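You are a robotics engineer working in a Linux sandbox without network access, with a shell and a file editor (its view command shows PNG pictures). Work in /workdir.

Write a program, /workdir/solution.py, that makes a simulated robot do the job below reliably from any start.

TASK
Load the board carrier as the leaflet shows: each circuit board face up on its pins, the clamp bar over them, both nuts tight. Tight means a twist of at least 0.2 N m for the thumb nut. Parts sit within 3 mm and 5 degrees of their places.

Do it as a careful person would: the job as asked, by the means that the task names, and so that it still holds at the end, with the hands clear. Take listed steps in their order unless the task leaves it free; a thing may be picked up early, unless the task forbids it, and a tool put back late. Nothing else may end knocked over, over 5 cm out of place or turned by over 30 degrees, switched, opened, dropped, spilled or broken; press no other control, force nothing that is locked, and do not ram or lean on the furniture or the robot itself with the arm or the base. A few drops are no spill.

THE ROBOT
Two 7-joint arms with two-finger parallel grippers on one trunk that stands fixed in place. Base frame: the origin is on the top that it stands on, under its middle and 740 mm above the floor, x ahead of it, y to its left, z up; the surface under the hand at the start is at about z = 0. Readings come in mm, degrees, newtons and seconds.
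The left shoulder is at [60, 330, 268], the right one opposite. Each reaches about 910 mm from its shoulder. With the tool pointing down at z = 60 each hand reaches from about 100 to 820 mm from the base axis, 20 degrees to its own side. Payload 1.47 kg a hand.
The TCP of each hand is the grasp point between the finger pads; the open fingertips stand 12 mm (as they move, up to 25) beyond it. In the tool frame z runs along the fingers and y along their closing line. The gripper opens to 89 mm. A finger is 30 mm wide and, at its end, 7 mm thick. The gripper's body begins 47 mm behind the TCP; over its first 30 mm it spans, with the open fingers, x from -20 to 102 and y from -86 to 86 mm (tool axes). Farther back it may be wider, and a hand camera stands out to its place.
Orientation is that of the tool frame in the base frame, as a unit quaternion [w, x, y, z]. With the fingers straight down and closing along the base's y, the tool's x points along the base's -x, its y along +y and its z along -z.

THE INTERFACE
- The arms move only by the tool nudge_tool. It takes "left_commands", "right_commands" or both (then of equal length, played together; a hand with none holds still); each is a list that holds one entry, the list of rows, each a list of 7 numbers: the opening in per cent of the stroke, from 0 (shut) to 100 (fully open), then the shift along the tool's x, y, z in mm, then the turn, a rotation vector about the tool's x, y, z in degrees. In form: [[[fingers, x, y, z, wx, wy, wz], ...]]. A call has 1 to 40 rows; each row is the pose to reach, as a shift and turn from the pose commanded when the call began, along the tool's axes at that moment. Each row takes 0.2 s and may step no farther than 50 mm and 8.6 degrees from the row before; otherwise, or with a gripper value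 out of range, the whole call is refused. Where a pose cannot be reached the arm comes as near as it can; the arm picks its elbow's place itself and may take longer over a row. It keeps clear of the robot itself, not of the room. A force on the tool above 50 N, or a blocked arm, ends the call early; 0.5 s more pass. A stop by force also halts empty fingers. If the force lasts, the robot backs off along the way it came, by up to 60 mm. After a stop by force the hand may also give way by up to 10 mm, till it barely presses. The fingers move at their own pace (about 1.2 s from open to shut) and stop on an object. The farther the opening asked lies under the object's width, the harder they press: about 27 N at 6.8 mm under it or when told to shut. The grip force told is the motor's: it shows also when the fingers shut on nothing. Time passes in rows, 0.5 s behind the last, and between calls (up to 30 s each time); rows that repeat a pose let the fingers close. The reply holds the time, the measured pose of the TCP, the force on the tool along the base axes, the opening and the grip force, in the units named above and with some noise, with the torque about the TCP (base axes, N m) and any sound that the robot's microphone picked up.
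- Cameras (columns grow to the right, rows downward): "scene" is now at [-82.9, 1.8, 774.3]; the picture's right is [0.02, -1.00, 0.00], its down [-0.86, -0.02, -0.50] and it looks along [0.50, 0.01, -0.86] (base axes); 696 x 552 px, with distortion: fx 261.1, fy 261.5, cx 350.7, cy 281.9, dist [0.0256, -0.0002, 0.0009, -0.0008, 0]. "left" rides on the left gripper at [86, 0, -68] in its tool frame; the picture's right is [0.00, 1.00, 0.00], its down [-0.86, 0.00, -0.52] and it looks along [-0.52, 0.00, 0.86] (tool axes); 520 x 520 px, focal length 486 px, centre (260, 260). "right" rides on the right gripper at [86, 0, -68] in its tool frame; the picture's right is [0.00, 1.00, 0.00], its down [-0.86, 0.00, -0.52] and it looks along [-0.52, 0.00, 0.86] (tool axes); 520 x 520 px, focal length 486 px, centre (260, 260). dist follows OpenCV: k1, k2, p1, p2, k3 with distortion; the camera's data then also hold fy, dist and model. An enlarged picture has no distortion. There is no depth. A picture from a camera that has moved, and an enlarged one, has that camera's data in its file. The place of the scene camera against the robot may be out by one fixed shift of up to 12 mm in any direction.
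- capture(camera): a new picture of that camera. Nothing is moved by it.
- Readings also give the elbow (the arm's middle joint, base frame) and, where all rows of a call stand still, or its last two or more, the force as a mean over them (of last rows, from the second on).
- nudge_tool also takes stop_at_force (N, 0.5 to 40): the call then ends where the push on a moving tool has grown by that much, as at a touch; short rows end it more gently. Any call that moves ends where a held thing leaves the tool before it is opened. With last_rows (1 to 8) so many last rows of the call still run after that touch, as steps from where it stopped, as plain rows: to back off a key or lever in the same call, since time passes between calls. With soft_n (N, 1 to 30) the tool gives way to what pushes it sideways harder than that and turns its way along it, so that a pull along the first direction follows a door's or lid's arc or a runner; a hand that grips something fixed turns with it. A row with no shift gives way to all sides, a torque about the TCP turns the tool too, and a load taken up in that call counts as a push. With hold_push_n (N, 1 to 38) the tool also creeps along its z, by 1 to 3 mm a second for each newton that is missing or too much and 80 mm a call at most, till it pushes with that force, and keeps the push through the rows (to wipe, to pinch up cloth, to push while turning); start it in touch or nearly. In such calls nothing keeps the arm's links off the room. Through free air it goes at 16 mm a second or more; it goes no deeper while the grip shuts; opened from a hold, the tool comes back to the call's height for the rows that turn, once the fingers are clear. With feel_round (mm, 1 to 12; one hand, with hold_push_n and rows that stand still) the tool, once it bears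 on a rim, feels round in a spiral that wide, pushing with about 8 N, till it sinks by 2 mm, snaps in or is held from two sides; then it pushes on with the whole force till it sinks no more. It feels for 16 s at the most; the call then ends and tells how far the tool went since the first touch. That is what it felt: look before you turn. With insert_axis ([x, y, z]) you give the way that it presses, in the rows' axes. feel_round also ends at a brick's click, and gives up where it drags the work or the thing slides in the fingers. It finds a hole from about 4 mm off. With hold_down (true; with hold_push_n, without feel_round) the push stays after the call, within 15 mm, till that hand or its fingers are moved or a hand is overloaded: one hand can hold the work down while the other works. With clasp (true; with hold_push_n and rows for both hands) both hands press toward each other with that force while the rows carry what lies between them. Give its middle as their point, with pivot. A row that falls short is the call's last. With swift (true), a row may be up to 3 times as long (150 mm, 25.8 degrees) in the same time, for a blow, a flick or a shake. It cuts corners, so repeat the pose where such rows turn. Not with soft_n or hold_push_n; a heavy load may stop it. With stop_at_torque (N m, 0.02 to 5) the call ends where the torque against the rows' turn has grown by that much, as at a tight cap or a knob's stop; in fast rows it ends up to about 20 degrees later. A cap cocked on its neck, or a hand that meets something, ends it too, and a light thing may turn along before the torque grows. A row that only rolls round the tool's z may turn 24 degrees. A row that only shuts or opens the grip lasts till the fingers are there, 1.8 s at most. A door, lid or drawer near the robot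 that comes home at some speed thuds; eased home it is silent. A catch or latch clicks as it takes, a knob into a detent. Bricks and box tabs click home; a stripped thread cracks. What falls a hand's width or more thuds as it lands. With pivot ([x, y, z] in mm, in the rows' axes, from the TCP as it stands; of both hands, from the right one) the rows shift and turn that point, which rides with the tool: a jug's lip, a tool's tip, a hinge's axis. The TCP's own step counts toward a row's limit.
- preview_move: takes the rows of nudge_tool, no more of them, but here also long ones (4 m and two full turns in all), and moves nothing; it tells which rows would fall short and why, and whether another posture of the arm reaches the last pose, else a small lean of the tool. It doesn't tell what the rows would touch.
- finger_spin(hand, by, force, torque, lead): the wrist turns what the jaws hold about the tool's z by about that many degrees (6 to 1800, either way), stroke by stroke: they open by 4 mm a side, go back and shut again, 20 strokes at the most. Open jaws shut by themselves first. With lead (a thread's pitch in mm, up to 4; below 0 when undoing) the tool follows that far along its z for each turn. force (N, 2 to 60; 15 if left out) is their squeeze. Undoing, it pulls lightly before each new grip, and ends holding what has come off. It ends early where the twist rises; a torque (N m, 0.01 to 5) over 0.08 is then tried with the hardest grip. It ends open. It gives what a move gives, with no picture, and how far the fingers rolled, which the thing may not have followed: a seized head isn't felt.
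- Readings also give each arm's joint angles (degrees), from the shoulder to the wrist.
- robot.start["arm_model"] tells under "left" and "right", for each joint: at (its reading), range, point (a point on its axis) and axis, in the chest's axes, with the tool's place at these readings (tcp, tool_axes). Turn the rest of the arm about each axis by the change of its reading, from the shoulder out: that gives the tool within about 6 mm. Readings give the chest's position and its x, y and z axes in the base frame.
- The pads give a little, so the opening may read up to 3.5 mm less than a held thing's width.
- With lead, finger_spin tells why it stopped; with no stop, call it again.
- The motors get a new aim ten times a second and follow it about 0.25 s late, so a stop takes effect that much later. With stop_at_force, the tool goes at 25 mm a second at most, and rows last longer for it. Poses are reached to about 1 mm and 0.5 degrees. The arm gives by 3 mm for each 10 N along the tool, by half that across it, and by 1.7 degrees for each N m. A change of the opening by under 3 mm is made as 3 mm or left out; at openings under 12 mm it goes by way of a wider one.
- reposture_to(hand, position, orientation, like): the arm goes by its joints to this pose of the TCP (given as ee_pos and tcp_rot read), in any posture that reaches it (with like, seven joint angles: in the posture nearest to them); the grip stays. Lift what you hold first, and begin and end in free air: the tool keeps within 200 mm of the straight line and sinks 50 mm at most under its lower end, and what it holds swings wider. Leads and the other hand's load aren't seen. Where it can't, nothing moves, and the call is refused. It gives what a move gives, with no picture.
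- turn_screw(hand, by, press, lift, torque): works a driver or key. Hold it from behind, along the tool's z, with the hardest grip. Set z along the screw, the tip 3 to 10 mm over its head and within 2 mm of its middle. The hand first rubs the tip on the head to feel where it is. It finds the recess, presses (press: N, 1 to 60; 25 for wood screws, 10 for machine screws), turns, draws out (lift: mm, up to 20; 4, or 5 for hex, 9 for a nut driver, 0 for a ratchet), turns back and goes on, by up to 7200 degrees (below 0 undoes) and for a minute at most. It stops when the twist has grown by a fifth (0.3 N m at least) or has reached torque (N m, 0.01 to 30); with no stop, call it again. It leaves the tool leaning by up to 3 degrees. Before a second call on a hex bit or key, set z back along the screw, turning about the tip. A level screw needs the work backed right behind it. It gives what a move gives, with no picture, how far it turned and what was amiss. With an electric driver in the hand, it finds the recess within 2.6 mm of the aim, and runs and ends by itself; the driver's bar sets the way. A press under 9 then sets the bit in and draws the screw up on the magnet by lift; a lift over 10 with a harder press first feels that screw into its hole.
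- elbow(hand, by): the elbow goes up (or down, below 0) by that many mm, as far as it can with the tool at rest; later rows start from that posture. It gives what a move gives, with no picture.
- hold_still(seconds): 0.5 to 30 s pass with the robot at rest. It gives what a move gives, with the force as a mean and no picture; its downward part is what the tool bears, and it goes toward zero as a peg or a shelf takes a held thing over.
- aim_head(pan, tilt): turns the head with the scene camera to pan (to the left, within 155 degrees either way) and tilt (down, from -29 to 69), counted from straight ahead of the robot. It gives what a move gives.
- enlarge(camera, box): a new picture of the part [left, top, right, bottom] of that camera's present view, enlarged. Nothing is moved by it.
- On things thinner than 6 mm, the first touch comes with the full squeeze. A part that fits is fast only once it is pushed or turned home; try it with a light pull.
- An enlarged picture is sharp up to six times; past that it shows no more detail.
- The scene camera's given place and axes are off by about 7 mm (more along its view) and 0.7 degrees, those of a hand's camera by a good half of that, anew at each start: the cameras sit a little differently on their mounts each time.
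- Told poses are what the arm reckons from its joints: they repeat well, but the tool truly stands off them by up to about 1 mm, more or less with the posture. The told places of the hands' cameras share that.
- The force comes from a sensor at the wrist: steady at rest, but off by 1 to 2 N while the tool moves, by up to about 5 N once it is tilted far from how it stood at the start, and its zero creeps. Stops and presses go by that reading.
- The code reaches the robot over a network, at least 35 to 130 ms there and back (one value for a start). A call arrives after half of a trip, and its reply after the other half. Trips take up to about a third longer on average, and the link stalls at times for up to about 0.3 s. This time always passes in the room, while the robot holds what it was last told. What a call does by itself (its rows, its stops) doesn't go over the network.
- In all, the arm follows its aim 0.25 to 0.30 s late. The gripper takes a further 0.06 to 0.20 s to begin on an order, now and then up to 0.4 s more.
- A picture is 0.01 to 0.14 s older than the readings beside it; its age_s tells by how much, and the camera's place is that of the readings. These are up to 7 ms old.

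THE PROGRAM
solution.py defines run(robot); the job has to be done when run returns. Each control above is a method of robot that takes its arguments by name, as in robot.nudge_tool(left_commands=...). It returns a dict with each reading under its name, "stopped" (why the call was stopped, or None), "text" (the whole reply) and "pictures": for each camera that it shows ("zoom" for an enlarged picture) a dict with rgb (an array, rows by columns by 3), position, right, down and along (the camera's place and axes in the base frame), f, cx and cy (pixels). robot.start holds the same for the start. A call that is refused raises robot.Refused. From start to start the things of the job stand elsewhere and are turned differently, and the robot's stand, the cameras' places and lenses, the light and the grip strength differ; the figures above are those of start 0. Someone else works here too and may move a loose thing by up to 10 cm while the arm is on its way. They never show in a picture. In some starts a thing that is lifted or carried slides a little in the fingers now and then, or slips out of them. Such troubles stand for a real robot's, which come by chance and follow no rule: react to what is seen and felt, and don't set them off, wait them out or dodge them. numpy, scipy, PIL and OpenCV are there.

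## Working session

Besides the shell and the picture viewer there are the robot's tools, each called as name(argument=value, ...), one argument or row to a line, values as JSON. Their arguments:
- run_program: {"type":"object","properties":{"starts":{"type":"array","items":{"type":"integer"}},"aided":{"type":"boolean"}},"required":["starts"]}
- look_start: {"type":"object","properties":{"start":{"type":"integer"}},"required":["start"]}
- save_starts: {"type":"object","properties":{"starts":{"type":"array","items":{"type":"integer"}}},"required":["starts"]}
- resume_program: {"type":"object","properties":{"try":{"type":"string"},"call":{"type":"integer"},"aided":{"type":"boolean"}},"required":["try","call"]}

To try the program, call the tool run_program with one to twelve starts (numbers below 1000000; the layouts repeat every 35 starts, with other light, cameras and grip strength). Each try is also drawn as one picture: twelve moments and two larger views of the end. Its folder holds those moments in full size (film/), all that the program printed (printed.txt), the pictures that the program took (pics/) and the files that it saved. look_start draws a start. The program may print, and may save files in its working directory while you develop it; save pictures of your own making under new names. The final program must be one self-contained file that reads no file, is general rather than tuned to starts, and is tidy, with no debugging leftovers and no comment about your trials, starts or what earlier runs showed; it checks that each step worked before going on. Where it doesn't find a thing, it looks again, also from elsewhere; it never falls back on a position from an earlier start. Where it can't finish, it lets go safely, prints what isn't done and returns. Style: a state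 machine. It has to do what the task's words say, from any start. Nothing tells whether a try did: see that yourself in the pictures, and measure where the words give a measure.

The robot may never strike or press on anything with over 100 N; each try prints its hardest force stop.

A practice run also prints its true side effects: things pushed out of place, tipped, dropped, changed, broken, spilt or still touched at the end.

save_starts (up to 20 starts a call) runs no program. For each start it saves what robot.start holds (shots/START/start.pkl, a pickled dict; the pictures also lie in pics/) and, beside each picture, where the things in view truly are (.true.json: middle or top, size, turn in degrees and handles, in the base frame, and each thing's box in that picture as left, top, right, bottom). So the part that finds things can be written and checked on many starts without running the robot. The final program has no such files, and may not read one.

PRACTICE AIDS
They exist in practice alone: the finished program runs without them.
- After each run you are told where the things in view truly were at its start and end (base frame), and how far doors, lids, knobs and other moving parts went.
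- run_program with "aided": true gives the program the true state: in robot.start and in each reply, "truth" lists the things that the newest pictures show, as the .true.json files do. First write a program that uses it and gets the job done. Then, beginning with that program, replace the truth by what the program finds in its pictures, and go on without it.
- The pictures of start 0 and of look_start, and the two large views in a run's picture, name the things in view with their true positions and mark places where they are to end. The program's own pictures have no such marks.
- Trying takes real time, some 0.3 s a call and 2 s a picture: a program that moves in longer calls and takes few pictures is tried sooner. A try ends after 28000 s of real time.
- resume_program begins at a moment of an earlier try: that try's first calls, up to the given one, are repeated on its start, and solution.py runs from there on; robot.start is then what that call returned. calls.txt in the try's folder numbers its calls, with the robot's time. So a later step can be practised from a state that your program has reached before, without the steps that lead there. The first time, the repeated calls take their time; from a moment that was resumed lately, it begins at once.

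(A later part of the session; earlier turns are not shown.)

```bash
cd /workdir && ls && wc -l dev/p*.py
```

```text
dev
dev_ctx4
m0.png
m1.png
m2.png
pics
runs
shots
solution.py
start0
tab.py
v.png
v2.png
  205 dev/p1.py
  265 dev/p2.py
  382 dev/p3.py
  640 dev/p4.py
 1492 total
```

```bash
cd /workdir && cat dev/p1.py
```

```text
"""Load the board carrier: eight circuit boards on their pins, the clamp bar, two thumb nuts.

Things are found by matching edge models to the pictures. The scene camera gives the overview;
the hand cameras, calibrated on the carrier, guide each grasp and each fit. Arm postures are
planned against a sphere model of the robot, the leaflet and the cabinet beside the bench.
Lengths are in mm, angles in degrees, and poses are 4 x 4 matrices.
"""
from copy import copy
from dataclasses import dataclass
from enum import Enum, auto
from itertools import product

import cv2
import numpy as np
from scipy.ndimage import map_coordinates, maximum_filter
from scipy.optimize import linear_sum_assignment
from scipy.spatial.transform import Rotation


# ---------------------------------------------------------------- poses

def turn(vector):
    """The rotation matrix of a rotation vector."""
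    return cv2.Rodrigues(np.radians(np.asarray(vector, float)))[0]


def pose_at(x=0.0, y=0.0, z=0.0, yaw=0.0):
    pose = np.eye(4)
    pose[:3, :3], pose[:3, 3] = turn([0, 0, yaw]), (x, y, z)
    return pose


def turned(vector):
    pose = np.eye(4)
    pose[:3, :3] = turn(vector)
    return pose


def inverse(pose):
    return np.linalg.inv(pose)


def carry(pose, points):
    return np.asarray(points, float) @ pose[:3, :3].T + pose[:3, 3]


def as_step(pose):
    """Shift and rotation vector of a pose."""
    return np.r_[pose[:3, 3], Rotation.from_matrix(pose[:3, :3]).as_rotvec(degrees=True)]


def stepped(pose, step):
    """The pose shifted, and turned about its own origin, along the base axes."""
    moved = pose.copy()
    moved[:3, 3] += step[:3]
    moved[:3, :3] = turn(step[3:]) @ pose[:3, :3]
    return moved


def raised(pose, by):
    return pose_at(z=by) @ pose


def yaw_of(pose):
    return float(np.degrees(np.arctan2(pose[1, 0], pose[0, 0])))


def tilt_of(pose):
    return float(np.degrees(np.arccos(np.clip(abs(pose[2, 2]), 0, 1))))


def level(pose, z):
    return pose_at(pose[0, 3], pose[1, 3], z, yaw_of(pose))


def apart(a, b):
    """The distance between two poses, seen from above."""
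    return float(np.linalg.norm(a[:2, 3] - b[:2, 3]))


def wrap(angle):
    return (angle + 180.0) % 360.0 - 180.0


FINGERS_DOWN = turned([0, 180, 0])


# ---------------------------------------------------------------- the things of the job

PLATE_TOP, PAD_TOP, PIN_TOP, STUD_TOP, STUD_OFFSET = 11.0, 21.0, 29.5, 41.0, 146.0
REST_TOP, BOARD_THICK, BAR_THICK, NUT_TALL = 15.0, 1.6, 12.0, 18.0
BENCH_WIDE, BENCH_NEAR, BENCH_FAR = 1150.0, 60.0, 750.0
LEAFLET_WIDE, LEAFLET_LONG, LEAFLET_DEEP, LEAFLET_TALL, LEAFLET_RISE = 420.0, 305.0, 195.0, 267.0, 60.0
BOARD_SIZES = {'narrow': (34, 72), 'large': (50, 72), 'small': (34, 50), 'square': (50, 50)}

# The leaflet's steps 2 and 3: kind of board, middle of its pad on the carrier, and the side of its
# rest (1 on the left, -1 on the right).
PADS = [('narrow', -109, 43, 1), ('large', -39, 43, -1), ('small', 31, 32, 1), ('square', 101, 32, 1),
        ('square', -101, -32, -1), ('narrow', -31, -43, -1), ('large', 39, -43, 1), ('small', 109, -32, -1)]

# An edge sample is a row: place, outward direction, +1 if the outside is brighter, height of the
# side wall under it, colour channel, widest search that can't mistake it, least contrast.
GREEN, REDNESS, RED = range(3)
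PLACE, OUTWARD, SIGN, WALL, CHANNEL, LIMIT, CONTRAST = slice(0, 3), slice(3, 5), 5, 6, 7, 8, 9


def edges(points, outward, z, sign, channel, wall=0.0, limit=99.0, contrast=8.0):
    rows = np.zeros((len(points), 10))
    rows[:, :2], rows[:, 2], rows[:, OUTWARD] = points, z, outward
    rows[:, SIGN:] = sign, wall, channel, limit, contrast
    return rows


def rectangle(middle, size, spacing, least=3, **look):
    rows = []
    for outward in np.array([(1, 0), (-1, 0), (0, 1), (0, -1)]):
        along = np.abs(outward[::-1])
        length = float(along @ size)
        steps = np.linspace(-1, 1, max(least, int(length / spacing))) * (length / 2 - 2.5)
        points = np.add(middle, outward * size / 2) + steps[:, None] * along
        rows.append(edges(points, outward, **look))
    return np.vstack(rows)


def circle(middle, radius, count, **look):
    angles = np.arange(count) * 2 * np.pi / count
    outward = np.c_[np.cos(angles), np.sin(angles)]
    return edges(middle + radius * outward, outward, **look)


def placed(rows, pose):
    rows = rows.copy()
    rows[:, PLACE] = carry(pose, rows[:, PLACE])
    rows[:, OUTWARD] = rows[:, OUTWARD] @ pose[:2, :2].T
    return rows


def board_edges(wide, long):
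    """Outline, the rings round the two holes and the row of contacts."""
    gold = dict(z=0, sign=-1, channel=GREEN)
    count = int((wide - 8) / 3.2)
    pitch = (wide - 8.15) / count
    row = np.c_[(np.arange(count) - (count - 1) / 2) * pitch + 0.2, np.full(count, -long / 2)]
    return np.vstack([
        rectangle((0, 0.15), (wide, long - 0.3), 3.5, z=0, sign=-1, channel=REDNESS, wall=2.0),
        circle((9.4 - wide / 2, long / 2 - 8.75), 4.45, 16, **gold),
        circle((wide / 2 - 8.95, 19.05 - long / 2), 3.5, 14, **gold),
        edges(row + (0, 9.95), (0, 1), **gold),
        edges(row + (0, 2.05), (0, -1), limit=1.3, **gold),
        edges(row + (0.3 * pitch, 6), (1, 0), limit=0.9, **gold),
        edges(row + (-0.3 * pitch, 6), (-1, 0), limit=0.9, **gold)])


@dataclass
class Shape:
    """A thing's edge model. Its frame lies in the middle of its top."""
    edges: np.ndarray
    size: tuple = (0, 0, 0)
    period: float = 360.0       # it looks the same after this turn; 0 if round
    grain: float = 1.5          # mm a pixel at which it is searched for

    def corners(self, margin=0.0):
        x, y, z = self.size
        return np.array([(i * (x / 2 + margin), j * (y / 2 + margin), -k * z)
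                         for i in (-1, 1) for j in (-1, 1) for k in (0, 1)])


SHAPES = {kind: Shape(board_edges(*size), (*size, BOARD_THICK))
          for kind, size in BOARD_SIZES.items()}
SHAPES['bar'] = Shape(np.vstack(
    [rectangle((0, 0), (320, 27.75), 5, least=16, z=0, sign=-1, channel=GREEN)]
    + [circle((x, 0), 3.75, 16, z=0, sign=1, channel=GREEN) for x in (-STUD_OFFSET, STUD_OFFSET)]),
    (320, 28, BAR_THICK), period=180, grain=2.5)
SHAPES['nut'] = Shape(np.vstack([
    circle((0, 0), 13.6, 40, z=0, sign=1, channel=RED, wall=12),
    circle((0, 0), 3.3, 20, z=0, sign=1, channel=RED, limit=1.3, contrast=3)]),
    (27, 27, NUT_TALL), period=0, grain=2.0)
LEAFLET = Shape(rectangle((0, LEAFLET_LONG / 2), (LEAFLET_WIDE, LEAFLET_LONG), 8,
                          z=0, sign=-1, channel=GREEN), (LEAFLET_WIDE, LEAFLET_LONG, 0))
BAR_SEAT = pose_at(z=PAD_TOP + BOARD_THICK + BAR_THICK - PLATE_TOP)


def pad_seat(index):
    """Where a board belongs, in the carrier's frame (the middle of the plate's top)."""
    _, x, y, _ = PADS[index]
    return pose_at(x, y + np.sign(y), PAD_TOP + BOARD_THICK - PLATE_TOP, 0 if y > 0 else 180)


def nut_seat(side):
    return pose_at(side * STUD_OFFSET, 0, NUT_TALL) @ BAR_SEAT


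def carrier_shape(loaded=()):
    """The carrier as it looks with boards on these pads. Once it is full, the bar may hide its middle."""
    full = len(loaded) == len(PADS)
    rows = [rectangle((0, 0), (318.8, 182.8), 3 if full else 10, z=-1.1, sign=-1, channel=GREEN)]
    for index, (kind, x, y, _) in enumerate(PADS):
        wide, long = BOARD_SIZES[kind]
        if index in loaded:
            rows.append(placed(SHAPES[kind].edges[::3], pad_seat(index)))
        else:
            rows.append(rectangle((x, y), (wide - 8, long - 2), 3.5, z=PAD_TOP - PLATE_TOP,
                                  sign=1, channel=GREEN, wall=PAD_TOP - PLATE_TOP))
    rows = np.vstack(rows)
    return Shape(rows[np.abs(rows[:, 1]) > 22] if full else rows, (320, 184, PLATE_TOP), grain=3.0)
```

```bash
cd /workdir && cat dev/p2.py
```

```text
# ---------------------------------------------------------------- seeing

# How far a fit may take a thing from where it is expected: shift and turn along its level axes.
LEVEL = np.array([20, 20, 0.02, 0.01, 0.01, 20])
RESTING = np.array([20, 20, 0.7, 0.1, 0.1, 20])
SCENE = np.array([20, 20, 10, 0.7, 0.7, 20])
ANYHOW = np.array([20, 20, 8, 12, 12, 20])
BLEED = np.array([0.35, -0.35, 0.35])   # pixels by which light spreads over an edge, by channel


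class View:
    """A picture, its camera's pose, and the parts of it that are hidden."""

    def __init__(self, picture, correction=np.eye(4)):
        told = np.eye(4)
        axes = np.c_[picture['right'], picture['down'], picture['along']]
        told[:3, :3], told[:3, 3] = Rotation.from_matrix(axes).as_matrix(), picture['position']
        self.told, self.camera = told, told @ correction
        self.focal = np.array([picture['f'], picture.get('fy', picture['f'])])
        self.centre = np.array([picture['cx'], picture['cy']]) - 0.5
        self.lens = picture.get('dist')
        rgb = cv2.GaussianBlur(np.asarray(picture['rgb'], np.float32), (0, 0), 0.7)
        self.channels = [rgb[..., 1].copy(), rgb[..., 0] - 1.6 * rgb[..., 1], rgb[..., 0].copy()]
        self.clear = np.zeros(rgb.shape[:2], np.uint8)
        self.clear[3:-3, 3:-3] = 1

    def project(self, points):
        local = (points - self.camera[:3, 3]) @ self.camera[:3, :3]
        flat = local[..., :2] / np.maximum(local[..., 2:], 1.0)
        if self.lens is not None:
            k1, k2, p1, p2, k3 = self.lens
            x, y = np.moveaxis(np.clip(flat, -2.5, 2.5), -1, 0)
            r2 = x * x + y * y
            gain = 1 + k1 * r2 + k2 * r2 ** 2 + k3 * r2 ** 3
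            flat = np.stack([x * gain + 2 * p1 * x * y + p2 * (r2 + 2 * x * x),
                             y * gain + p1 * (r2 + 2 * y * y) + 2 * p2 * x * y], -1)
        return flat * self.focal + self.centre

    def hide(self, corners):
        """Ignore from now on what lies behind the convex body with these corners."""
        pixels = np.clip(self.project(corners), -5000, 5000).astype(np.int32)
        cv2.fillConvexPoly(self.clear, cv2.convexHull(pixels), 0)

    def shows(self, points):
        pixels = np.round(self.project(points)).astype(int)
        columns = np.clip(pixels[..., 0], 0, self.clear.shape[1] - 1)
        return self.clear[np.clip(pixels[..., 1], 0, self.clear.shape[0] - 1), columns] > 0

    def from_above(self, channel, points):
        """The channel's values at a grid of points, and which of them are in view."""
        pixels = self.project(points).astype(np.float32)
        rows, columns = pixels.shape[0] // 2, pixels.shape[1] // 2
        stride = np.linalg.norm(pixels[rows, columns] - pixels[rows, columns - 1])
        image = cv2.GaussianBlur(self.channels[channel], (0, 0), float(np.clip(stride / 2.5, 0.3, 6)))
        return (cv2.remap(image, pixels, None, cv2.INTER_LINEAR, borderMode=cv2.BORDER_REPLICATE),
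                cv2.remap(self.clear, pixels, None, cv2.INTER_NEAREST))

    def match(self, rows, pose, reach):
        """Look for each edge sample within `reach` mm of where the pose puts it.

        Gives, for the samples in view: their places, the pixels that they move across their edge
        for each mm, how many pixels away the edge is, and whether one was there at all.
        """
        points = carry(pose, rows[:, PLACE])
        outward = rows[:, OUTWARD] @ pose[:3, :2].T
        facing = np.einsum('ij,ij->i', self.camera[:3, 3] - points, outward) > 0
        points = points - np.outer(facing * rows[:, WALL], pose[:3, 2])
        pixels = self.project(points)
        slopes = np.stack([self.project(points + 0.1 * axis) - pixels for axis in np.eye(3)], -1) * 10
        along = np.einsum('ijk,ik->ij', slopes, np.cross(pose[:3, 2], outward))
        along /= np.linalg.norm(along, axis=1, keepdims=True) + 1e-9
        across = along[:, ::-1] * (1, -1)
        rate = np.einsum('ij,ijk->ik', across, slopes)
        scale = np.einsum('ij,ij->i', rate, outward)
        way = (np.sign(scale) * rows[:, SIGN])[:, None]
        across, rate, scale = across * way, rate * way, np.abs(scale)
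        use = self.shows(points) & (rows[:, LIMIT] >= reach) & (rows[:, LIMIT] * scale > 1.6)
        rows, points, pixels, along, across, rate, scale = (
            a[use] for a in (rows, points, pixels, along, across, rate, scale))

        radius = np.clip(reach * scale, 1.5, 45)
        steps = np.arange(-2 * np.ceil(radius.max(initial=2)) - 2, 2 * np.ceil(radius.max(initial=2)) + 3) / 2
        profile = np.zeros((len(rows), len(steps)))
        for channel, image in enumerate(self.channels):
            mine = rows[:, CHANNEL] == channel
            for aside in (-1, 0, 1) if mine.any() else ():
                at = (pixels[mine] + aside * along[mine])[:, None] + steps[:, None] * across[mine, None]
                profile[mine] += map_coordinates(image, [at[..., 1], at[..., 0]], order=1, mode='nearest') / 3
        rise, steps = profile[:, 2:] - profile[:, :-2], steps[1:-1]
        before, here, after = rise[:, :-2], rise[:, 1:-1], rise[:, 2:]
        distance = np.abs(steps[1:-1]) / radius[:, None]
        peaks = (here >= before) & (here > after) & (distance <= 1) & (here > rows[:, [CONTRAST]] / 2)
        best = np.arange(len(rows)), np.argmax(peaks * here * (1 - 0.5 * distance ** 2), axis=1)
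        bend = np.minimum(before[best] - 2 * here[best] + after[best], -1e-6)
        offset = steps[1:-1][best[1]] + np.clip(0.25 * (before[best] - after[best]) / bend, -0.5, 0.5)
        return points, rate, offset + BLEED[rows[:, CHANNEL].astype(int)], peaks[best]


def motion_rates(points, rate, pivot):
    """How the edges move in the picture with a shift and a turn about the pivot."""
    return np.c_[rate, np.radians(np.cross(points - pivot, rate))]


def robust_step(rates, offsets, spread, so_far):
    """The step that best explains the offsets, unmoved by strays and held back by `spread`."""
    step, prior = np.zeros(rates.shape[1]), 1 / np.square(spread)
    for _ in range(5):
        misses = offsets - rates @ step
        width = max(0.5, 1.5 * np.median(np.abs(misses)))
        weights = 1 / (width ** 2 + misses ** 2)
        step = np.linalg.solve((rates.T * weights) @ rates + np.diag(prior),
                               (rates.T * weights) @ offsets - prior * so_far)
    return step


def reaches(first):
    return [first] + [r for r in (9, 6, 4, 2.5, 1.8, 1.25, 0.85, 0.7) if r < first]


@dataclass
class Sighting:
    pose: np.ndarray
    score: float    # the share of the edges in view that lie where they should
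    seen: float     # the share of all edges that are in view


def judge(shape, pose, views):
    good = count = 0
    for view in views:
        _, _, offsets, found = view.match(shape.edges, pose, 0.7)
        good, count = good + np.sum(found & (np.abs(offsets) < 1.5)), count + len(found)
    points = carry(pose, shape.edges[:, PLACE])
    seen = np.any([view.shows(points) for view in views], axis=0).mean()
    return Sighting(pose, good / max(count, 1), float(seen))


def fit(shape, pose, views, spread, reach=4.0):
    """Move a pose until the shape's edges lie on those in the views."""
    total, heading = np.zeros(6), np.kron(np.eye(2), turn([0, 0, yaw_of(pose)]))
    for distance in reaches(reach):
        rates, offsets = [], []
        for view in views:
            points, rate, offset, found = view.match(shape.edges, pose, distance)
            rates.append(motion_rates(points[found], rate[found], pose[:3, 3]))
            offsets.append(offset[found])
        if sum(map(len, offsets)) < 10:
            return Sighting(pose, 0.0, 0.0)
        step = robust_step(np.vstack(rates) @ heading, np.concatenate(offsets), spread, total)
        pose, total = stepped(pose, heading @ step), total + step
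    return judge(shape, pose, views)


def calibrate(shape, pose, views, spread, mount_spread, wobble):
    """Fit a thing's pose and the mounting error of the camera that took all the views.

    `wobble` is how much each view's told pose may be out besides. Gives the sighting and the
    correction, which multiplies the camera's told pose from the right.
    """
    spread = np.r_[spread, mount_spread, np.tile(wobble, len(views))]
    total = np.zeros(len(spread))

    def correction(step):
        return stepped(np.eye(4), step)

    for distance in reaches(10.0):
        rates, offsets = [], []
        for index, view in enumerate(views):
            points, rate, offset, found = view.match(shape.edges, pose, distance)
            points, rate, axes = points[found], rate[found], view.camera[:3, :3]
            block = np.zeros((len(points), len(spread)))
            block[:, :6] = motion_rates(points, rate, pose[:3, 3])
            block[:, 6:12] = -motion_rates((points - view.camera[:3, 3]) @ axes, rate @ axes, 0)
            block[:, 12 + 6 * index:18 + 6 * index] = block[:, 6:12]
            rates.append(block)
            offsets.append(offset[found])
        if sum(map(len, offsets)) < 30:
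            return Sighting(pose, 0.0, 0.0), np.eye(4)
        step = robust_step(np.vstack(rates), np.concatenate(offsets), spread, total)
        pose, total = stepped(pose, step[:6]), total + step
        for view, own in zip(views, total[12:].reshape(-1, 6)):
            view.camera = view.told @ correction(total[6:12] + own)
    return judge(shape, pose, views), correction(total[6:12])


def grid(region, z, grain):
    """Points over the region (x from, x to, y from, y to); columns run along x, rows along y."""
    x, y = np.meshgrid(np.arange(region[0], region[1], grain), np.arange(region[2], region[3], grain))
    return np.stack([x, y, np.full(x.shape, z)], -1)


def around(pose, radius):
    x, y = pose[:2, 3]
    return x - radius, x + radius, y - radius, y + radius


def edge_directions(views, channel, points):
    """The direction of the edges at a grid of points, with a length up to 1 for strong ones."""
    total, count = np.zeros(points.shape[:2] + (2,), np.float32), 0
    for view in views:
        image, clear = view.from_above(channel, points)
        clear = cv2.erode(clear, np.ones((3, 3)))[..., None]
        slope = np.stack(np.gradient(cv2.GaussianBlur(image, (0, 0), 0.8))[::-1], -1)
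        total += clear * slope / (np.linalg.norm(slope, axis=-1, keepdims=True) + 7)
        count = count + clear
    return cv2.GaussianBlur(total / np.maximum(count, 1), (0, 0), 0.8)


def guesses(shape, views, region, z, count, yaws=None):
    """The level poses in the region at which the shape's edges match the views best."""
    rows, grain = shape.edges[shape.edges[:, LIMIT] > 5], shape.grain
    half = int(np.linalg.norm(rows[:, :2], axis=1).max() / grain) + 2
    height = z + np.mean(rows[:, 2] - rows[:, WALL] / 2)
    points = grid(np.add(region, np.array([-1, 1, -1, 1]) * half * grain), height, grain)
    channels = sorted(set(rows[:, CHANNEL].astype(int)))
    field = np.concatenate([edge_directions(views, channel, points) for channel in channels], -1)
    if yaws is None:
        yaws = np.arange(0, max(shape.period, 1), min(6.0, 190 / half))
    scores = []
    for yaw in yaws:
        spun = placed(rows, pose_at(yaw=yaw))
        cells = np.round(spun[:, :2] / grain).astype(int) + half
        template = np.zeros((2 * half + 1, 2 * half + 1, field.shape[2]), np.float32)
        for axis in (0, 1):
            layer = 2 * np.searchsorted(channels, rows[:, CHANNEL]) + axis
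            np.add.at(template, (cells[:, 1], cells[:, 0], layer), spun[:, 3 + axis] * rows[:, SIGN])
        scores.append(cv2.matchTemplate(field, template, cv2.TM_CCORR) / len(rows))
    best, which = np.max(scores, axis=0), np.argmax(scores, axis=0)
    peaks = np.argwhere((best == maximum_filter(best, 11)) & (best > 0.08))
    peaks = sorted(map(tuple, peaks), key=lambda cell: -best[cell])[:count]
    return [pose_at(*points[row + half, column + half, :2], z, yaws[which[row, column]])
            for row, column in peaks]


def search(shape, views, region, z, spread=LEVEL, count=3, yaws=None):
    """Sightings of a shape in a region, the best first."""
    starts = guesses(shape, views, region, z, count, yaws)
    if shape.period == 360:
        starts += [start @ pose_at(yaw=180) for start in starts]
    found = [fit(shape, start, views, spread, 6.0) for start in starts]
    distinct = []
    for sighting in sorted(found, key=lambda s: -s.score * min(1.0, s.seen + 0.3)):
        if all(apart(sighting.pose, other.pose) > 24 for other in distinct):
            distinct.append(sighting)
    return distinct


def find_leaflet(view, region):
    """The leaflet's pose, from the middle of its lower edge; None if it isn't seen."""
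    foot = Shape(LEAFLET.edges[LEAFLET.edges[:, 1] < 45], grain=3.0)
    starts = guesses(foot, [view], region, 0.0, 8, np.arange(-135, -44, 1.5))
    found = [fit(LEAFLET, start @ turned([LEAFLET_RISE, 0, 0]), [view],
                 np.array([30, 30, 2, 1, 1, 10]), 20.0) for start in starts]
    best = max(found, key=lambda s: s.score, default=None)
    return best.pose if best and best.score > 0.55 else None


def find_bench_edge(view):
    """The y of the bench's left edge, where the cabinet stands; None if it isn't seen."""
    points = grid((400, 720, 420, 860), 0.0, 2.0)
    image, _ = view.from_above(GREEN, points)
    fall = -np.median(np.gradient(np.log(cv2.GaussianBlur(image, (0, 0), 1.5) + 10), axis=0), axis=1)
    clear = np.flatnonzero(fall > max(0.025, 0.6 * fall.max()))
    return float(points[clear[0], 0, 1]) if len(clear) else None
```

```bash
cd /workdir && cat dev/p3.py
```

```text
# ---------------------------------------------------------------- the arms and the room

PARKED = np.array([70.0, 0.0, -60.0, 75.0, 0.0, 105.0, 0.0])
STROKE = 89.0
LEAST_ROOM = 6.0
ROLL_LIMIT = 155.0


class Setback(Exception):
    """A step didn't work."""


def tip_reach(opening):
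    """How far the fingertips stand beyond the TCP."""
    return float(np.interp(opening, [0, 27, 34, 41, 50, 58, 67, 89],
                           [24.2, 25.0, 24.6, 24.1, 22.7, 21.3, 19.4, 12.3]))


def spins(axis, angles):
    return Rotation.from_rotvec(np.outer(angles, axis), degrees=True).as_matrix()


def times(matrices, vectors):
    return np.einsum('...ij,...j->...i', matrices, vectors)


class Chain:
    """The kinematics of an arm, for many postures at once."""

    def __init__(self, model, chest):
        self.range = np.array(model['range'], float)
        self.points = np.array(model['point'], float) + chest
        self.axes = np.array([axis / np.linalg.norm(axis) for axis in np.array(model['axis'], float)])
        self.tool = np.eye(4)
        self.tool[:3, :3], self.tool[:3, 3] = np.transpose(model['tool_axes']), model['tcp'] + chest
        self.tool, self.points, self.axes = (a[0] for a in self.forward(-np.array([model['at']])))
        self.signs = np.sign(self.axes[np.arange(7), [2, 1, 2, 1, 2, 1, 2]])

    def forward(self, postures):
        """The tool's poses, and a point on each joint's axis and that axis."""
        frames, points, axes = np.tile(np.eye(4), (len(postures), 1, 1)), [], []
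        for axis, point, angles in zip(self.axes, self.points, postures.T):
            points.append(frames[:, :3, :3] @ point + frames[:, :3, 3])
            axes.append(frames[:, :3, :3] @ axis)
            link = np.tile(np.eye(4), (len(postures), 1, 1))
            link[:, :3, :3] = spins(axis, angles)
            link[:, :3, 3] = point - link[:, :3, :3] @ point
            frames = frames @ link
        return frames @ self.tool, np.stack(points, 1), np.stack(axes, 1)

    def postures(self, pose):
        """The postures that reach a pose, by stepping through the last joint's range."""
        y_axis, z_axis = np.eye(3)[1:]
        shoulder, elbow, wrist, flange = self.points[[0, 3, 4, 6]]
        upper, fore = shoulder - elbow, wrist - elbow
        last = np.arange(-156.0, 157.0, 2.0)
        hand = pose @ inverse(self.tool)
        link = hand[:3, :3] @ spins(self.axes[6], -last)
        span = times(link.transpose(0, 2, 1), shoulder - carry(hand, flange)) - (wrist - flange)
        cosine = (upper @ upper + fore @ fore - np.sum(span ** 2, 1)) / (
            2 * np.linalg.norm(upper) * np.linalg.norm(fore))
        bend = np.degrees(np.arctan2(upper[0], upper[2]) - np.arctan2(fore[0], fore[2])
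                          - np.arccos(np.clip(cosine, -1, 1))) % 360
        folded = spins(y_axis, -bend) @ upper - fore
        sine = -span[:, 1] / (folded[:, 0] + 1e-9)
        roll = np.degrees(np.arcsin(np.clip(sine, -1, 1)))
        rolled = times(spins(z_axis, -roll), folded)
        pitch = wrap(np.degrees(np.arctan2(rolled[:, 0], rolled[:, 2]) - np.arctan2(span[:, 0], span[:, 2])))
        arm = link @ (spins(y_axis, bend) @ spins(z_axis, roll) @ spins(y_axis, pitch)).transpose(0, 2, 1)
        found = np.vstack([np.c_[
            np.degrees(np.arctan2(side * arm[:, 1, 2], side * arm[:, 0, 2])),
            side * np.degrees(np.arccos(np.clip(arm[:, 2, 2], -1, 1))),
            np.degrees(np.arctan2(side * arm[:, 2, 1], -side * arm[:, 2, 0])),
            bend, roll, pitch, last * self.signs[6]] * self.signs for side in (1, -1)])
        inside = np.all((found > self.range[:, 0] + 8) & (found < self.range[:, 1] - 8), axis=1)
        return found[inside & np.tile((np.abs(cosine) < 0.97) & (np.abs(sine) < 0.9), 2)]


def gaps(balls, others):
    """For each set of balls (x, y, z, radius), its least distance from the others."""
    offsets = balls[..., :, None, :3] - others[..., None, :, :3]
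    distances = np.sqrt(np.einsum('...i,...i->...', offsets, offsets))
    return (distances - balls[..., :, None, 3] - others[..., None, :, 3]).min(axis=(-1, -2))


class Room:
    """What the arms must keep off: the cabinet, the back wall, the leaflet and the head's post."""
    POST = np.array([(0, 0, 20, 54), (0, 0, 60, 45), (-40, 0, 100, 30), (-80, 0, 105, 35), (-110, 0, 774, 100)]
                    + [(x, y, 97, 12) for x in (10, 28, 45, 62) for y in (-15, 15)]
                    + [(22 - z / 4, 0, z, 26) for z in range(125, 700, 40)], float)

    def __init__(self):
        self.cabinet, self.leaflet, self.pan = 480.0, None, 3.0

    def post(self, pan):
        """Balls round the post, which turns with the head."""
        return np.c_[carry(pose_at(yaw=pan), self.POST[:, :3]), self.POST[:, 3]]

    def clearance(self, balls):
        places, radii = balls[..., :3], balls[..., 3]
        distance = np.minimum(self.cabinet - places[..., 1], BENCH_FAR - places[..., 0])
        if self.leaflet is not None:
            face = carry(inverse(self.leaflet), places)
            behind = carry(inverse(level(self.leaflet, 0)), places)[..., 1] - LEAFLET_DEEP
            off = np.maximum.reduce([face[..., 2], behind, places[..., 2] - LEAFLET_TALL])
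            beside = np.abs(face[..., 0]) - LEAFLET_WIDE / 2
            distance = np.minimum(distance, np.hypot(np.maximum(off, 0), np.maximum(beside, 0)))
        return np.minimum((distance - radii).min(axis=-1), gaps(balls, self.post(self.pan)))


@dataclass
class Plan:
    cost: float
    posture: np.ndarray


class Rig:
    """The robot, with its newest readings."""

    def __init__(self, robot):
        self.robot, self.readings, self.room = robot, robot.start, Room()
        self.arms = {side: Arm(self, side) for side in ('left', 'right')}

    def call(self, control, **arguments):
        try:
            reply = getattr(self.robot, control)(**arguments)
        except self.robot.Refused as refusal:
            raise Setback(f'{control} was refused: {refusal}') from refusal
        if 'left_ee_pos' in reply:
            self.readings = reply
        return reply

    def picture(self, camera, box=None):
        if box is None:
            return self.call('capture', camera=camera)['pictures'][camera]
        return self.call('enlarge', camera=camera, box=[int(b) for b in box])['pictures']['zoom']


class Arm:
    """One arm with its gripper and its camera."""

    def __init__(self, rig, side):
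        self.rig, self.side, self.out = rig, side, 1 if side == 'left' else -1
        self.chain = Chain(rig.readings['arm_model'][side], np.array(rig.readings['chest position']))
        self.fingers, self.aim = 100.0, self.pose   # as last commanded
        self.base = pose_at(*self.chain.points[0, :2])
        self.mount = np.eye(4)          # the camera's mounting error
        self.load = np.zeros((0, 4))    # balls round what is held, in the tool's frame

    def reading(self, name):
        return np.array(self.rig.readings[f'{self.side}_{name}'], float)

    @property
    def other(self):
        return self.rig.arms['right' if self.side == 'left' else 'left']

    @property
    def posture(self):
        return self.reading('joint angles')

    @property
    def opening(self):
        return float(self.reading('opening'))

    @property
    def pose(self):
        pose = np.eye(4)
        pose[:3, :3] = Rotation.from_quat(np.roll(self.reading('tcp_rot'), -1)).as_matrix()
        pose[:3, 3] = self.reading('ee_pos')
        return pose

    def body(self, postures, opening, load):
        """The tool's poses, and balls round the arm's trunk end, its middle, the hand and the fingers."""
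        tools, points, axes = self.chain.forward(np.atleast_2d(postures))
        shoulder, top, elbow, wrist = (points[:, i] for i in (1, 2, 3, 4))
        plate, housing, cuff = (self.out * d * axes[:, i] for i, d in ((1, -75), (3, 78), (5, 68)))
        upper, fore = top - shoulder, axes[:, 4] * -self.out

        def on_arm(*pairs):
            return np.stack([np.c_[place, np.full(len(place), radius)] for place, radius in pairs], 1)

        def on_tool(*groups):
            balls = np.vstack(groups)
            places = balls[:, :3] @ tools[:, :3, :3].transpose(0, 2, 1) + tools[:, None, :3, 3]
            return np.concatenate([places, np.broadcast_to(balls[:, 3:], (*places.shape[:2], 1))], -1)

        trunk = on_arm(*[(shoulder - (0, 0, down), 74) for down in (0, 60, 120, 180, 240)],
                       *[(shoulder + plate + t * upper, 58) for t in (0, 0.22, 0.44)],
                       *[(shoulder + t * upper, 50) for t in (0.55, 0.78)])
        middle = on_arm((top, 50), (elbow, 52), (elbow + housing, 62),
                        ((elbow + housing + wrist - 240 * fore) / 2, 55),
                        *[(wrist - back * fore, 46) for back in (0, 130, 190, 250)],
                        (wrist + cuff, 46), (wrist + 0.8 * cuff - 70 * fore, 40))
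        finger, knuckle = opening / 2 + 6, 40 + 0.3 * opening
        hand = on_tool([(0, s * knuckle, -62, 20) for s in (-1, 1)], [(3, s * 25, -75, 32) for s in (-1, 1)],
                       [(0, s * 16, -120, 38) for s in (-1, 1)], [(90, 0, -72, 26), (55, 0, -105, 16)],
                       [(0, 0, -168, 42), (0, -55, -162, 14), (0, 0, -210, 45), (0, 0, -250, 45)])
        fingers = on_tool([(x, s * finger, z, 12) for s in (-1, 1) for x in (-7, 7) for z in (12, -8)],
                          [(0, s * (finger + 3), -28, 19) for s in (-1, 1)], load)
        return tools, trunk, middle, hand, fingers

    def balls(self, posture):
        return np.vstack([group[0] for group in self.body(posture, self.opening, self.load)[1:]])

    def clearance(self, postures, opening, load, other_posture):
        """The least room that each posture leaves, and the tool's poses."""
        tools, trunk, middle, hand, fingers = self.body(postures, opening, load)
        high, end = np.concatenate([middle, hand], 1), np.concatenate([hand, fingers], 1)
        moving = np.concatenate([trunk[:, 5:], middle, end], 1)
        return np.minimum.reduce([
            self.rig.room.clearance(moving), gaps(end, trunk), gaps(moving, self.other.balls(other_posture)),
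            2 * ((high[..., 2] - high[..., 3]).min(axis=1) - STUD_TOP)]), tools

    def options(self, pose, opening, load):
        """The postures that reach a pose while the other arm is parked, and what each costs."""
        postures = self.chain.postures(pose)
        if not len(postures):
            return postures, np.zeros(0)
        room, _ = self.clearance(postures, opening, load, PARKED)
        beyond = np.maximum(np.abs(postures[:, [0, 2, 3, 6]]) - (120, 100, 164, 125), 0) / (20, 20, 5, 20)
        cost = (postures[:, 4] / 30) ** 2 + (np.maximum(50 - room, 0) / 14) ** 2 + (beyond ** 2).sum(axis=1)
        return postures, np.where(room > LEAST_ROOM, cost, np.inf)

    def plan(self, poses, opening, load=np.zeros((0, 4)), near=None):
        """The best posture for the first pose from which the others are in easy reach, or None."""
        first, cost = self.options(poses[0], opening, load)
        weights = np.array([0.2, 1, 0.2, 1, 2, 1, 0.0])
        for pose in poses[1:]:
            postures, more = self.options(pose, opening, load)
            if not len(first) or not len(postures):
                return None
            changes = np.abs(first[:, None] - postures) @ weights
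            cost = cost + more[changes.argmin(axis=1)] + (np.maximum(changes.min(axis=1) - 40, 0) / 10) ** 2
        if not np.isfinite(cost).any():
            return None
        change = np.abs(first - (self.posture if near is None else near))
        best = np.argmin(cost / len(poses) + change[:, :3].sum(axis=1) / 150)
        return Plan(float(cost[best] / len(poses)), first[best])

    def way_cost(self, postures):
        """What a way through these postures costs; infinite if it isn't clear."""
        path = np.vstack([np.linspace(a, b, int(np.abs(b - a).max() / 4) + 3)
                          for a, b in zip(postures, postures[1:])])
        room, tools = self.clearance(path, self.opening, self.load, self.other.posture)
        heights = tools[:, 2, 3]
        if room.min() < min(LEAST_ROOM, room[0] - 1) or heights.min() < min(heights[0], heights[-1]) - 5:
            return np.inf
        rise = heights.max() - max(heights[0], heights[-1]) if len(self.load) else 0
        return len(postures) + (max(min(35, room[0], room[-1]) - room.min(), 0) / 8) ** 2 + rise / 20

    def stop_off(self, posture, pull, height):
        """A posture like this one, with the tool at a height and drawn toward the open middle."""
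        pose = self.chain.forward(posture[None])[0][0]
        pose[:2, 3] += pull * ((350, 60 * self.out) - pose[:2, 3])
        pose[2, 3] = height
        postures, cost = self.options(pose, self.opening, self.load)
        if not np.isfinite(cost).any():
            return posture
        return postures[np.argmin(cost + np.abs(postures - posture).sum(axis=1) / 25)]

    def route(self, goal):
        """The postures by which to get to the goal."""
        start = self.posture
        if self.way_cost([start, goal]) < 3:
            return [goal]
        ends = self.chain.forward(np.array([start, goal]))[0][:, 2, 3]
        ways = [[goal]]
        for shares in ([0.5], [0.3, 0.7], [0.05, 0.5, 0.95]):
            ways += [[self.stop_off(start + t * (goal - start), pull, np.interp(t, (0, 1), ends) + lift)
                      for t in shares] + [goal] for pull in (0, 0.3, 0.7) for lift in (5, 60, 180)]
            costs = [self.way_cost([start] + way) for way in ways]
            if min(costs) < len(shares) + 5:
                break
        if not np.isfinite(min(costs)):
            raise Setback(f'the {self.side} arm has no clear way')
        return ways[int(np.argmin(costs))]

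    def reposture(self, posture):
        """Go by the joints to a posture. If that is refused, come down on it from above, or go in two legs."""
        pose = self.chain.forward(posture[None])[0][0]
        orientation = np.roll(Rotation.from_matrix(pose[:3, :3]).as_quat(), 1).tolist()
        for lift in (0, 15, 35, 70):
            try:
                reply = self.rig.call('reposture_to', hand=self.side, orientation=orientation,
                                      position=raised(pose, lift)[:3, 3].tolist(), like=posture.tolist())
            except Setback as refusal:
                dbg('print', 'refused', self.posture, posture, lift, refusal)
                continue
            dbg('go', self, posture, pose, reply)
            self.aim = self.pose if reply['stopped'] else raised(pose, lift)
            if reply['stopped']:
                raise Setback(f'the {self.side} arm was stopped: {reply["stopped"]}')
            if lift:
                self.glide(pose)
            return
        if np.abs(posture - self.posture).max() < 30:
            raise Setback(f'the {self.side} arm finds no way')
        self.reposture((self.posture + posture) / 2)
        self.reposture(posture)

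    def go(self, goal):
        for posture in self.route(goal):
            self.reposture(posture)

    def park(self):
        parked = self.chain.forward(PARKED[None])[0][0]
        if np.abs(self.pose - parked).max() > 20 or np.abs(self.posture - PARKED)[3:].max() > 10:
            self.go(PARKED)

    def travel(self, plan):
        """Make way with the other arm and go to a planned posture."""
        self.other.park()
        self.go(plan.posture)
        reply = self.rig.call('hold_still', seconds=0.5)
        dbg('move', self, self.aim, reply)

    def nudge(self, steps, **options):
        rows = [[self.fingers, *map(float, step)] for step in steps]
        return self.rig.call('nudge_tool', **{f'{self.side}_commands': [rows]}, **options)

    def move(self, target, pace=20.0, **options):
        """Go straight to a pose nearby, `pace` mm a row. Gives why it stopped short, or None."""
        start = self.aim
        step = as_step(inverse(start) @ target)
        count = int(np.clip(np.ceil(max(np.linalg.norm(step[:3]) / pace, np.linalg.norm(step[3:]) / 6)), 1, 38))
        reply = self.nudge(np.outer([*np.arange(1, count + 1) / count, 1], step), **options)
        dbg('move', self, target, reply)
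        self.aim = target
        if reply['stopped']:
            share = step[:3] @ (inverse(start) @ self.pose)[:3, 3] / max(step[:3] @ step[:3], 1e-6)
            self.aim = start @ stepped(np.eye(4), np.clip(share, 0, 1) * step)
        if np.linalg.norm(self.aim[:3, 3] - self.pose[:3, 3]) > 3:
            self.aim = self.pose
        return reply['stopped']

    def glide(self, target, pace=20.0):
        """Go straight to a pose nearby through free air."""
        stopped = self.move(target, pace)
        if stopped or np.linalg.norm(self.pose[:3, 3] - target[:3, 3]) > 6:
            raise Setback(f'the {self.side} hand fell short: {stopped}')

    def rise(self, height):
        """Go straight up to a height."""
        if self.aim[2, 3] < height - 1:
            self.glide(raised(self.aim, height - self.aim[2, 3]))

    def free_roll(self, sense, opening, posture):
        """How far the hand can roll about its z from a posture: clockwise for 1, back for -1."""
        angles = np.arange(0.0, 2 * ROLL_LIMIT, 5)
        postures = posture - np.outer(angles, np.eye(7)[6]) * self.out * sense
        room, _ = self.clearance(postures, opening, self.load[:0], PARKED)
        free = (room > min(LEAST_ROOM, room[0] - 0.2)) & (-self.out * sense * postures[:, 6] <= ROLL_LIMIT)
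        return float(angles[np.argmin(np.r_[free[1:], False])])

    def roll(self, angle, pitch=0.0, **options):
        """Roll about the tool's z, following a thread. Gives the angle gone, and why it stopped short."""
        count, wrist = int(np.ceil(abs(angle) / 24)), self.posture[6]
        shares = [*np.arange(1, count + 1) / count, 1, 1]
        reply = self.nudge(np.outer(shares, [0, 0, pitch * angle / 360, 0, 0, angle]), **options)
        if reply['stopped']:
            roughly = self.out * (wrist - self.posture[6])
            angle = roughly + wrap(yaw_of(inverse(self.aim) @ self.pose) - roughly)
        self.aim = self.aim @ pose_at(z=pitch * angle / 360, yaw=angle)
        dbg('roll', self, angle, reply)
        return angle, reply['stopped']

    def set_opening(self, opening):
        self.fingers = float(np.clip(opening / STROKE * 100, 0, 100))
        reply = self.nudge(np.zeros((3, 6)))
        dbg('grip', self, opening, reply)

    def look(self):
        """A view of the hand's camera, without the fingers."""
        view = View(self.rig.picture(self.side), self.mount)
        inner, tip = self.opening / 2 - 0.5, tip_reach(self.opening) + 2
        for side in (-1, 1):
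            view.hide(carry(self.pose, [(x, side * (inner + y), z) for x in (-17, 17) for y, z in (
                (0, tip), (10, tip), (17, tip - 14), (22, -20), (0, -20))]))
        dbg('view', self.side, view)
        return view
```

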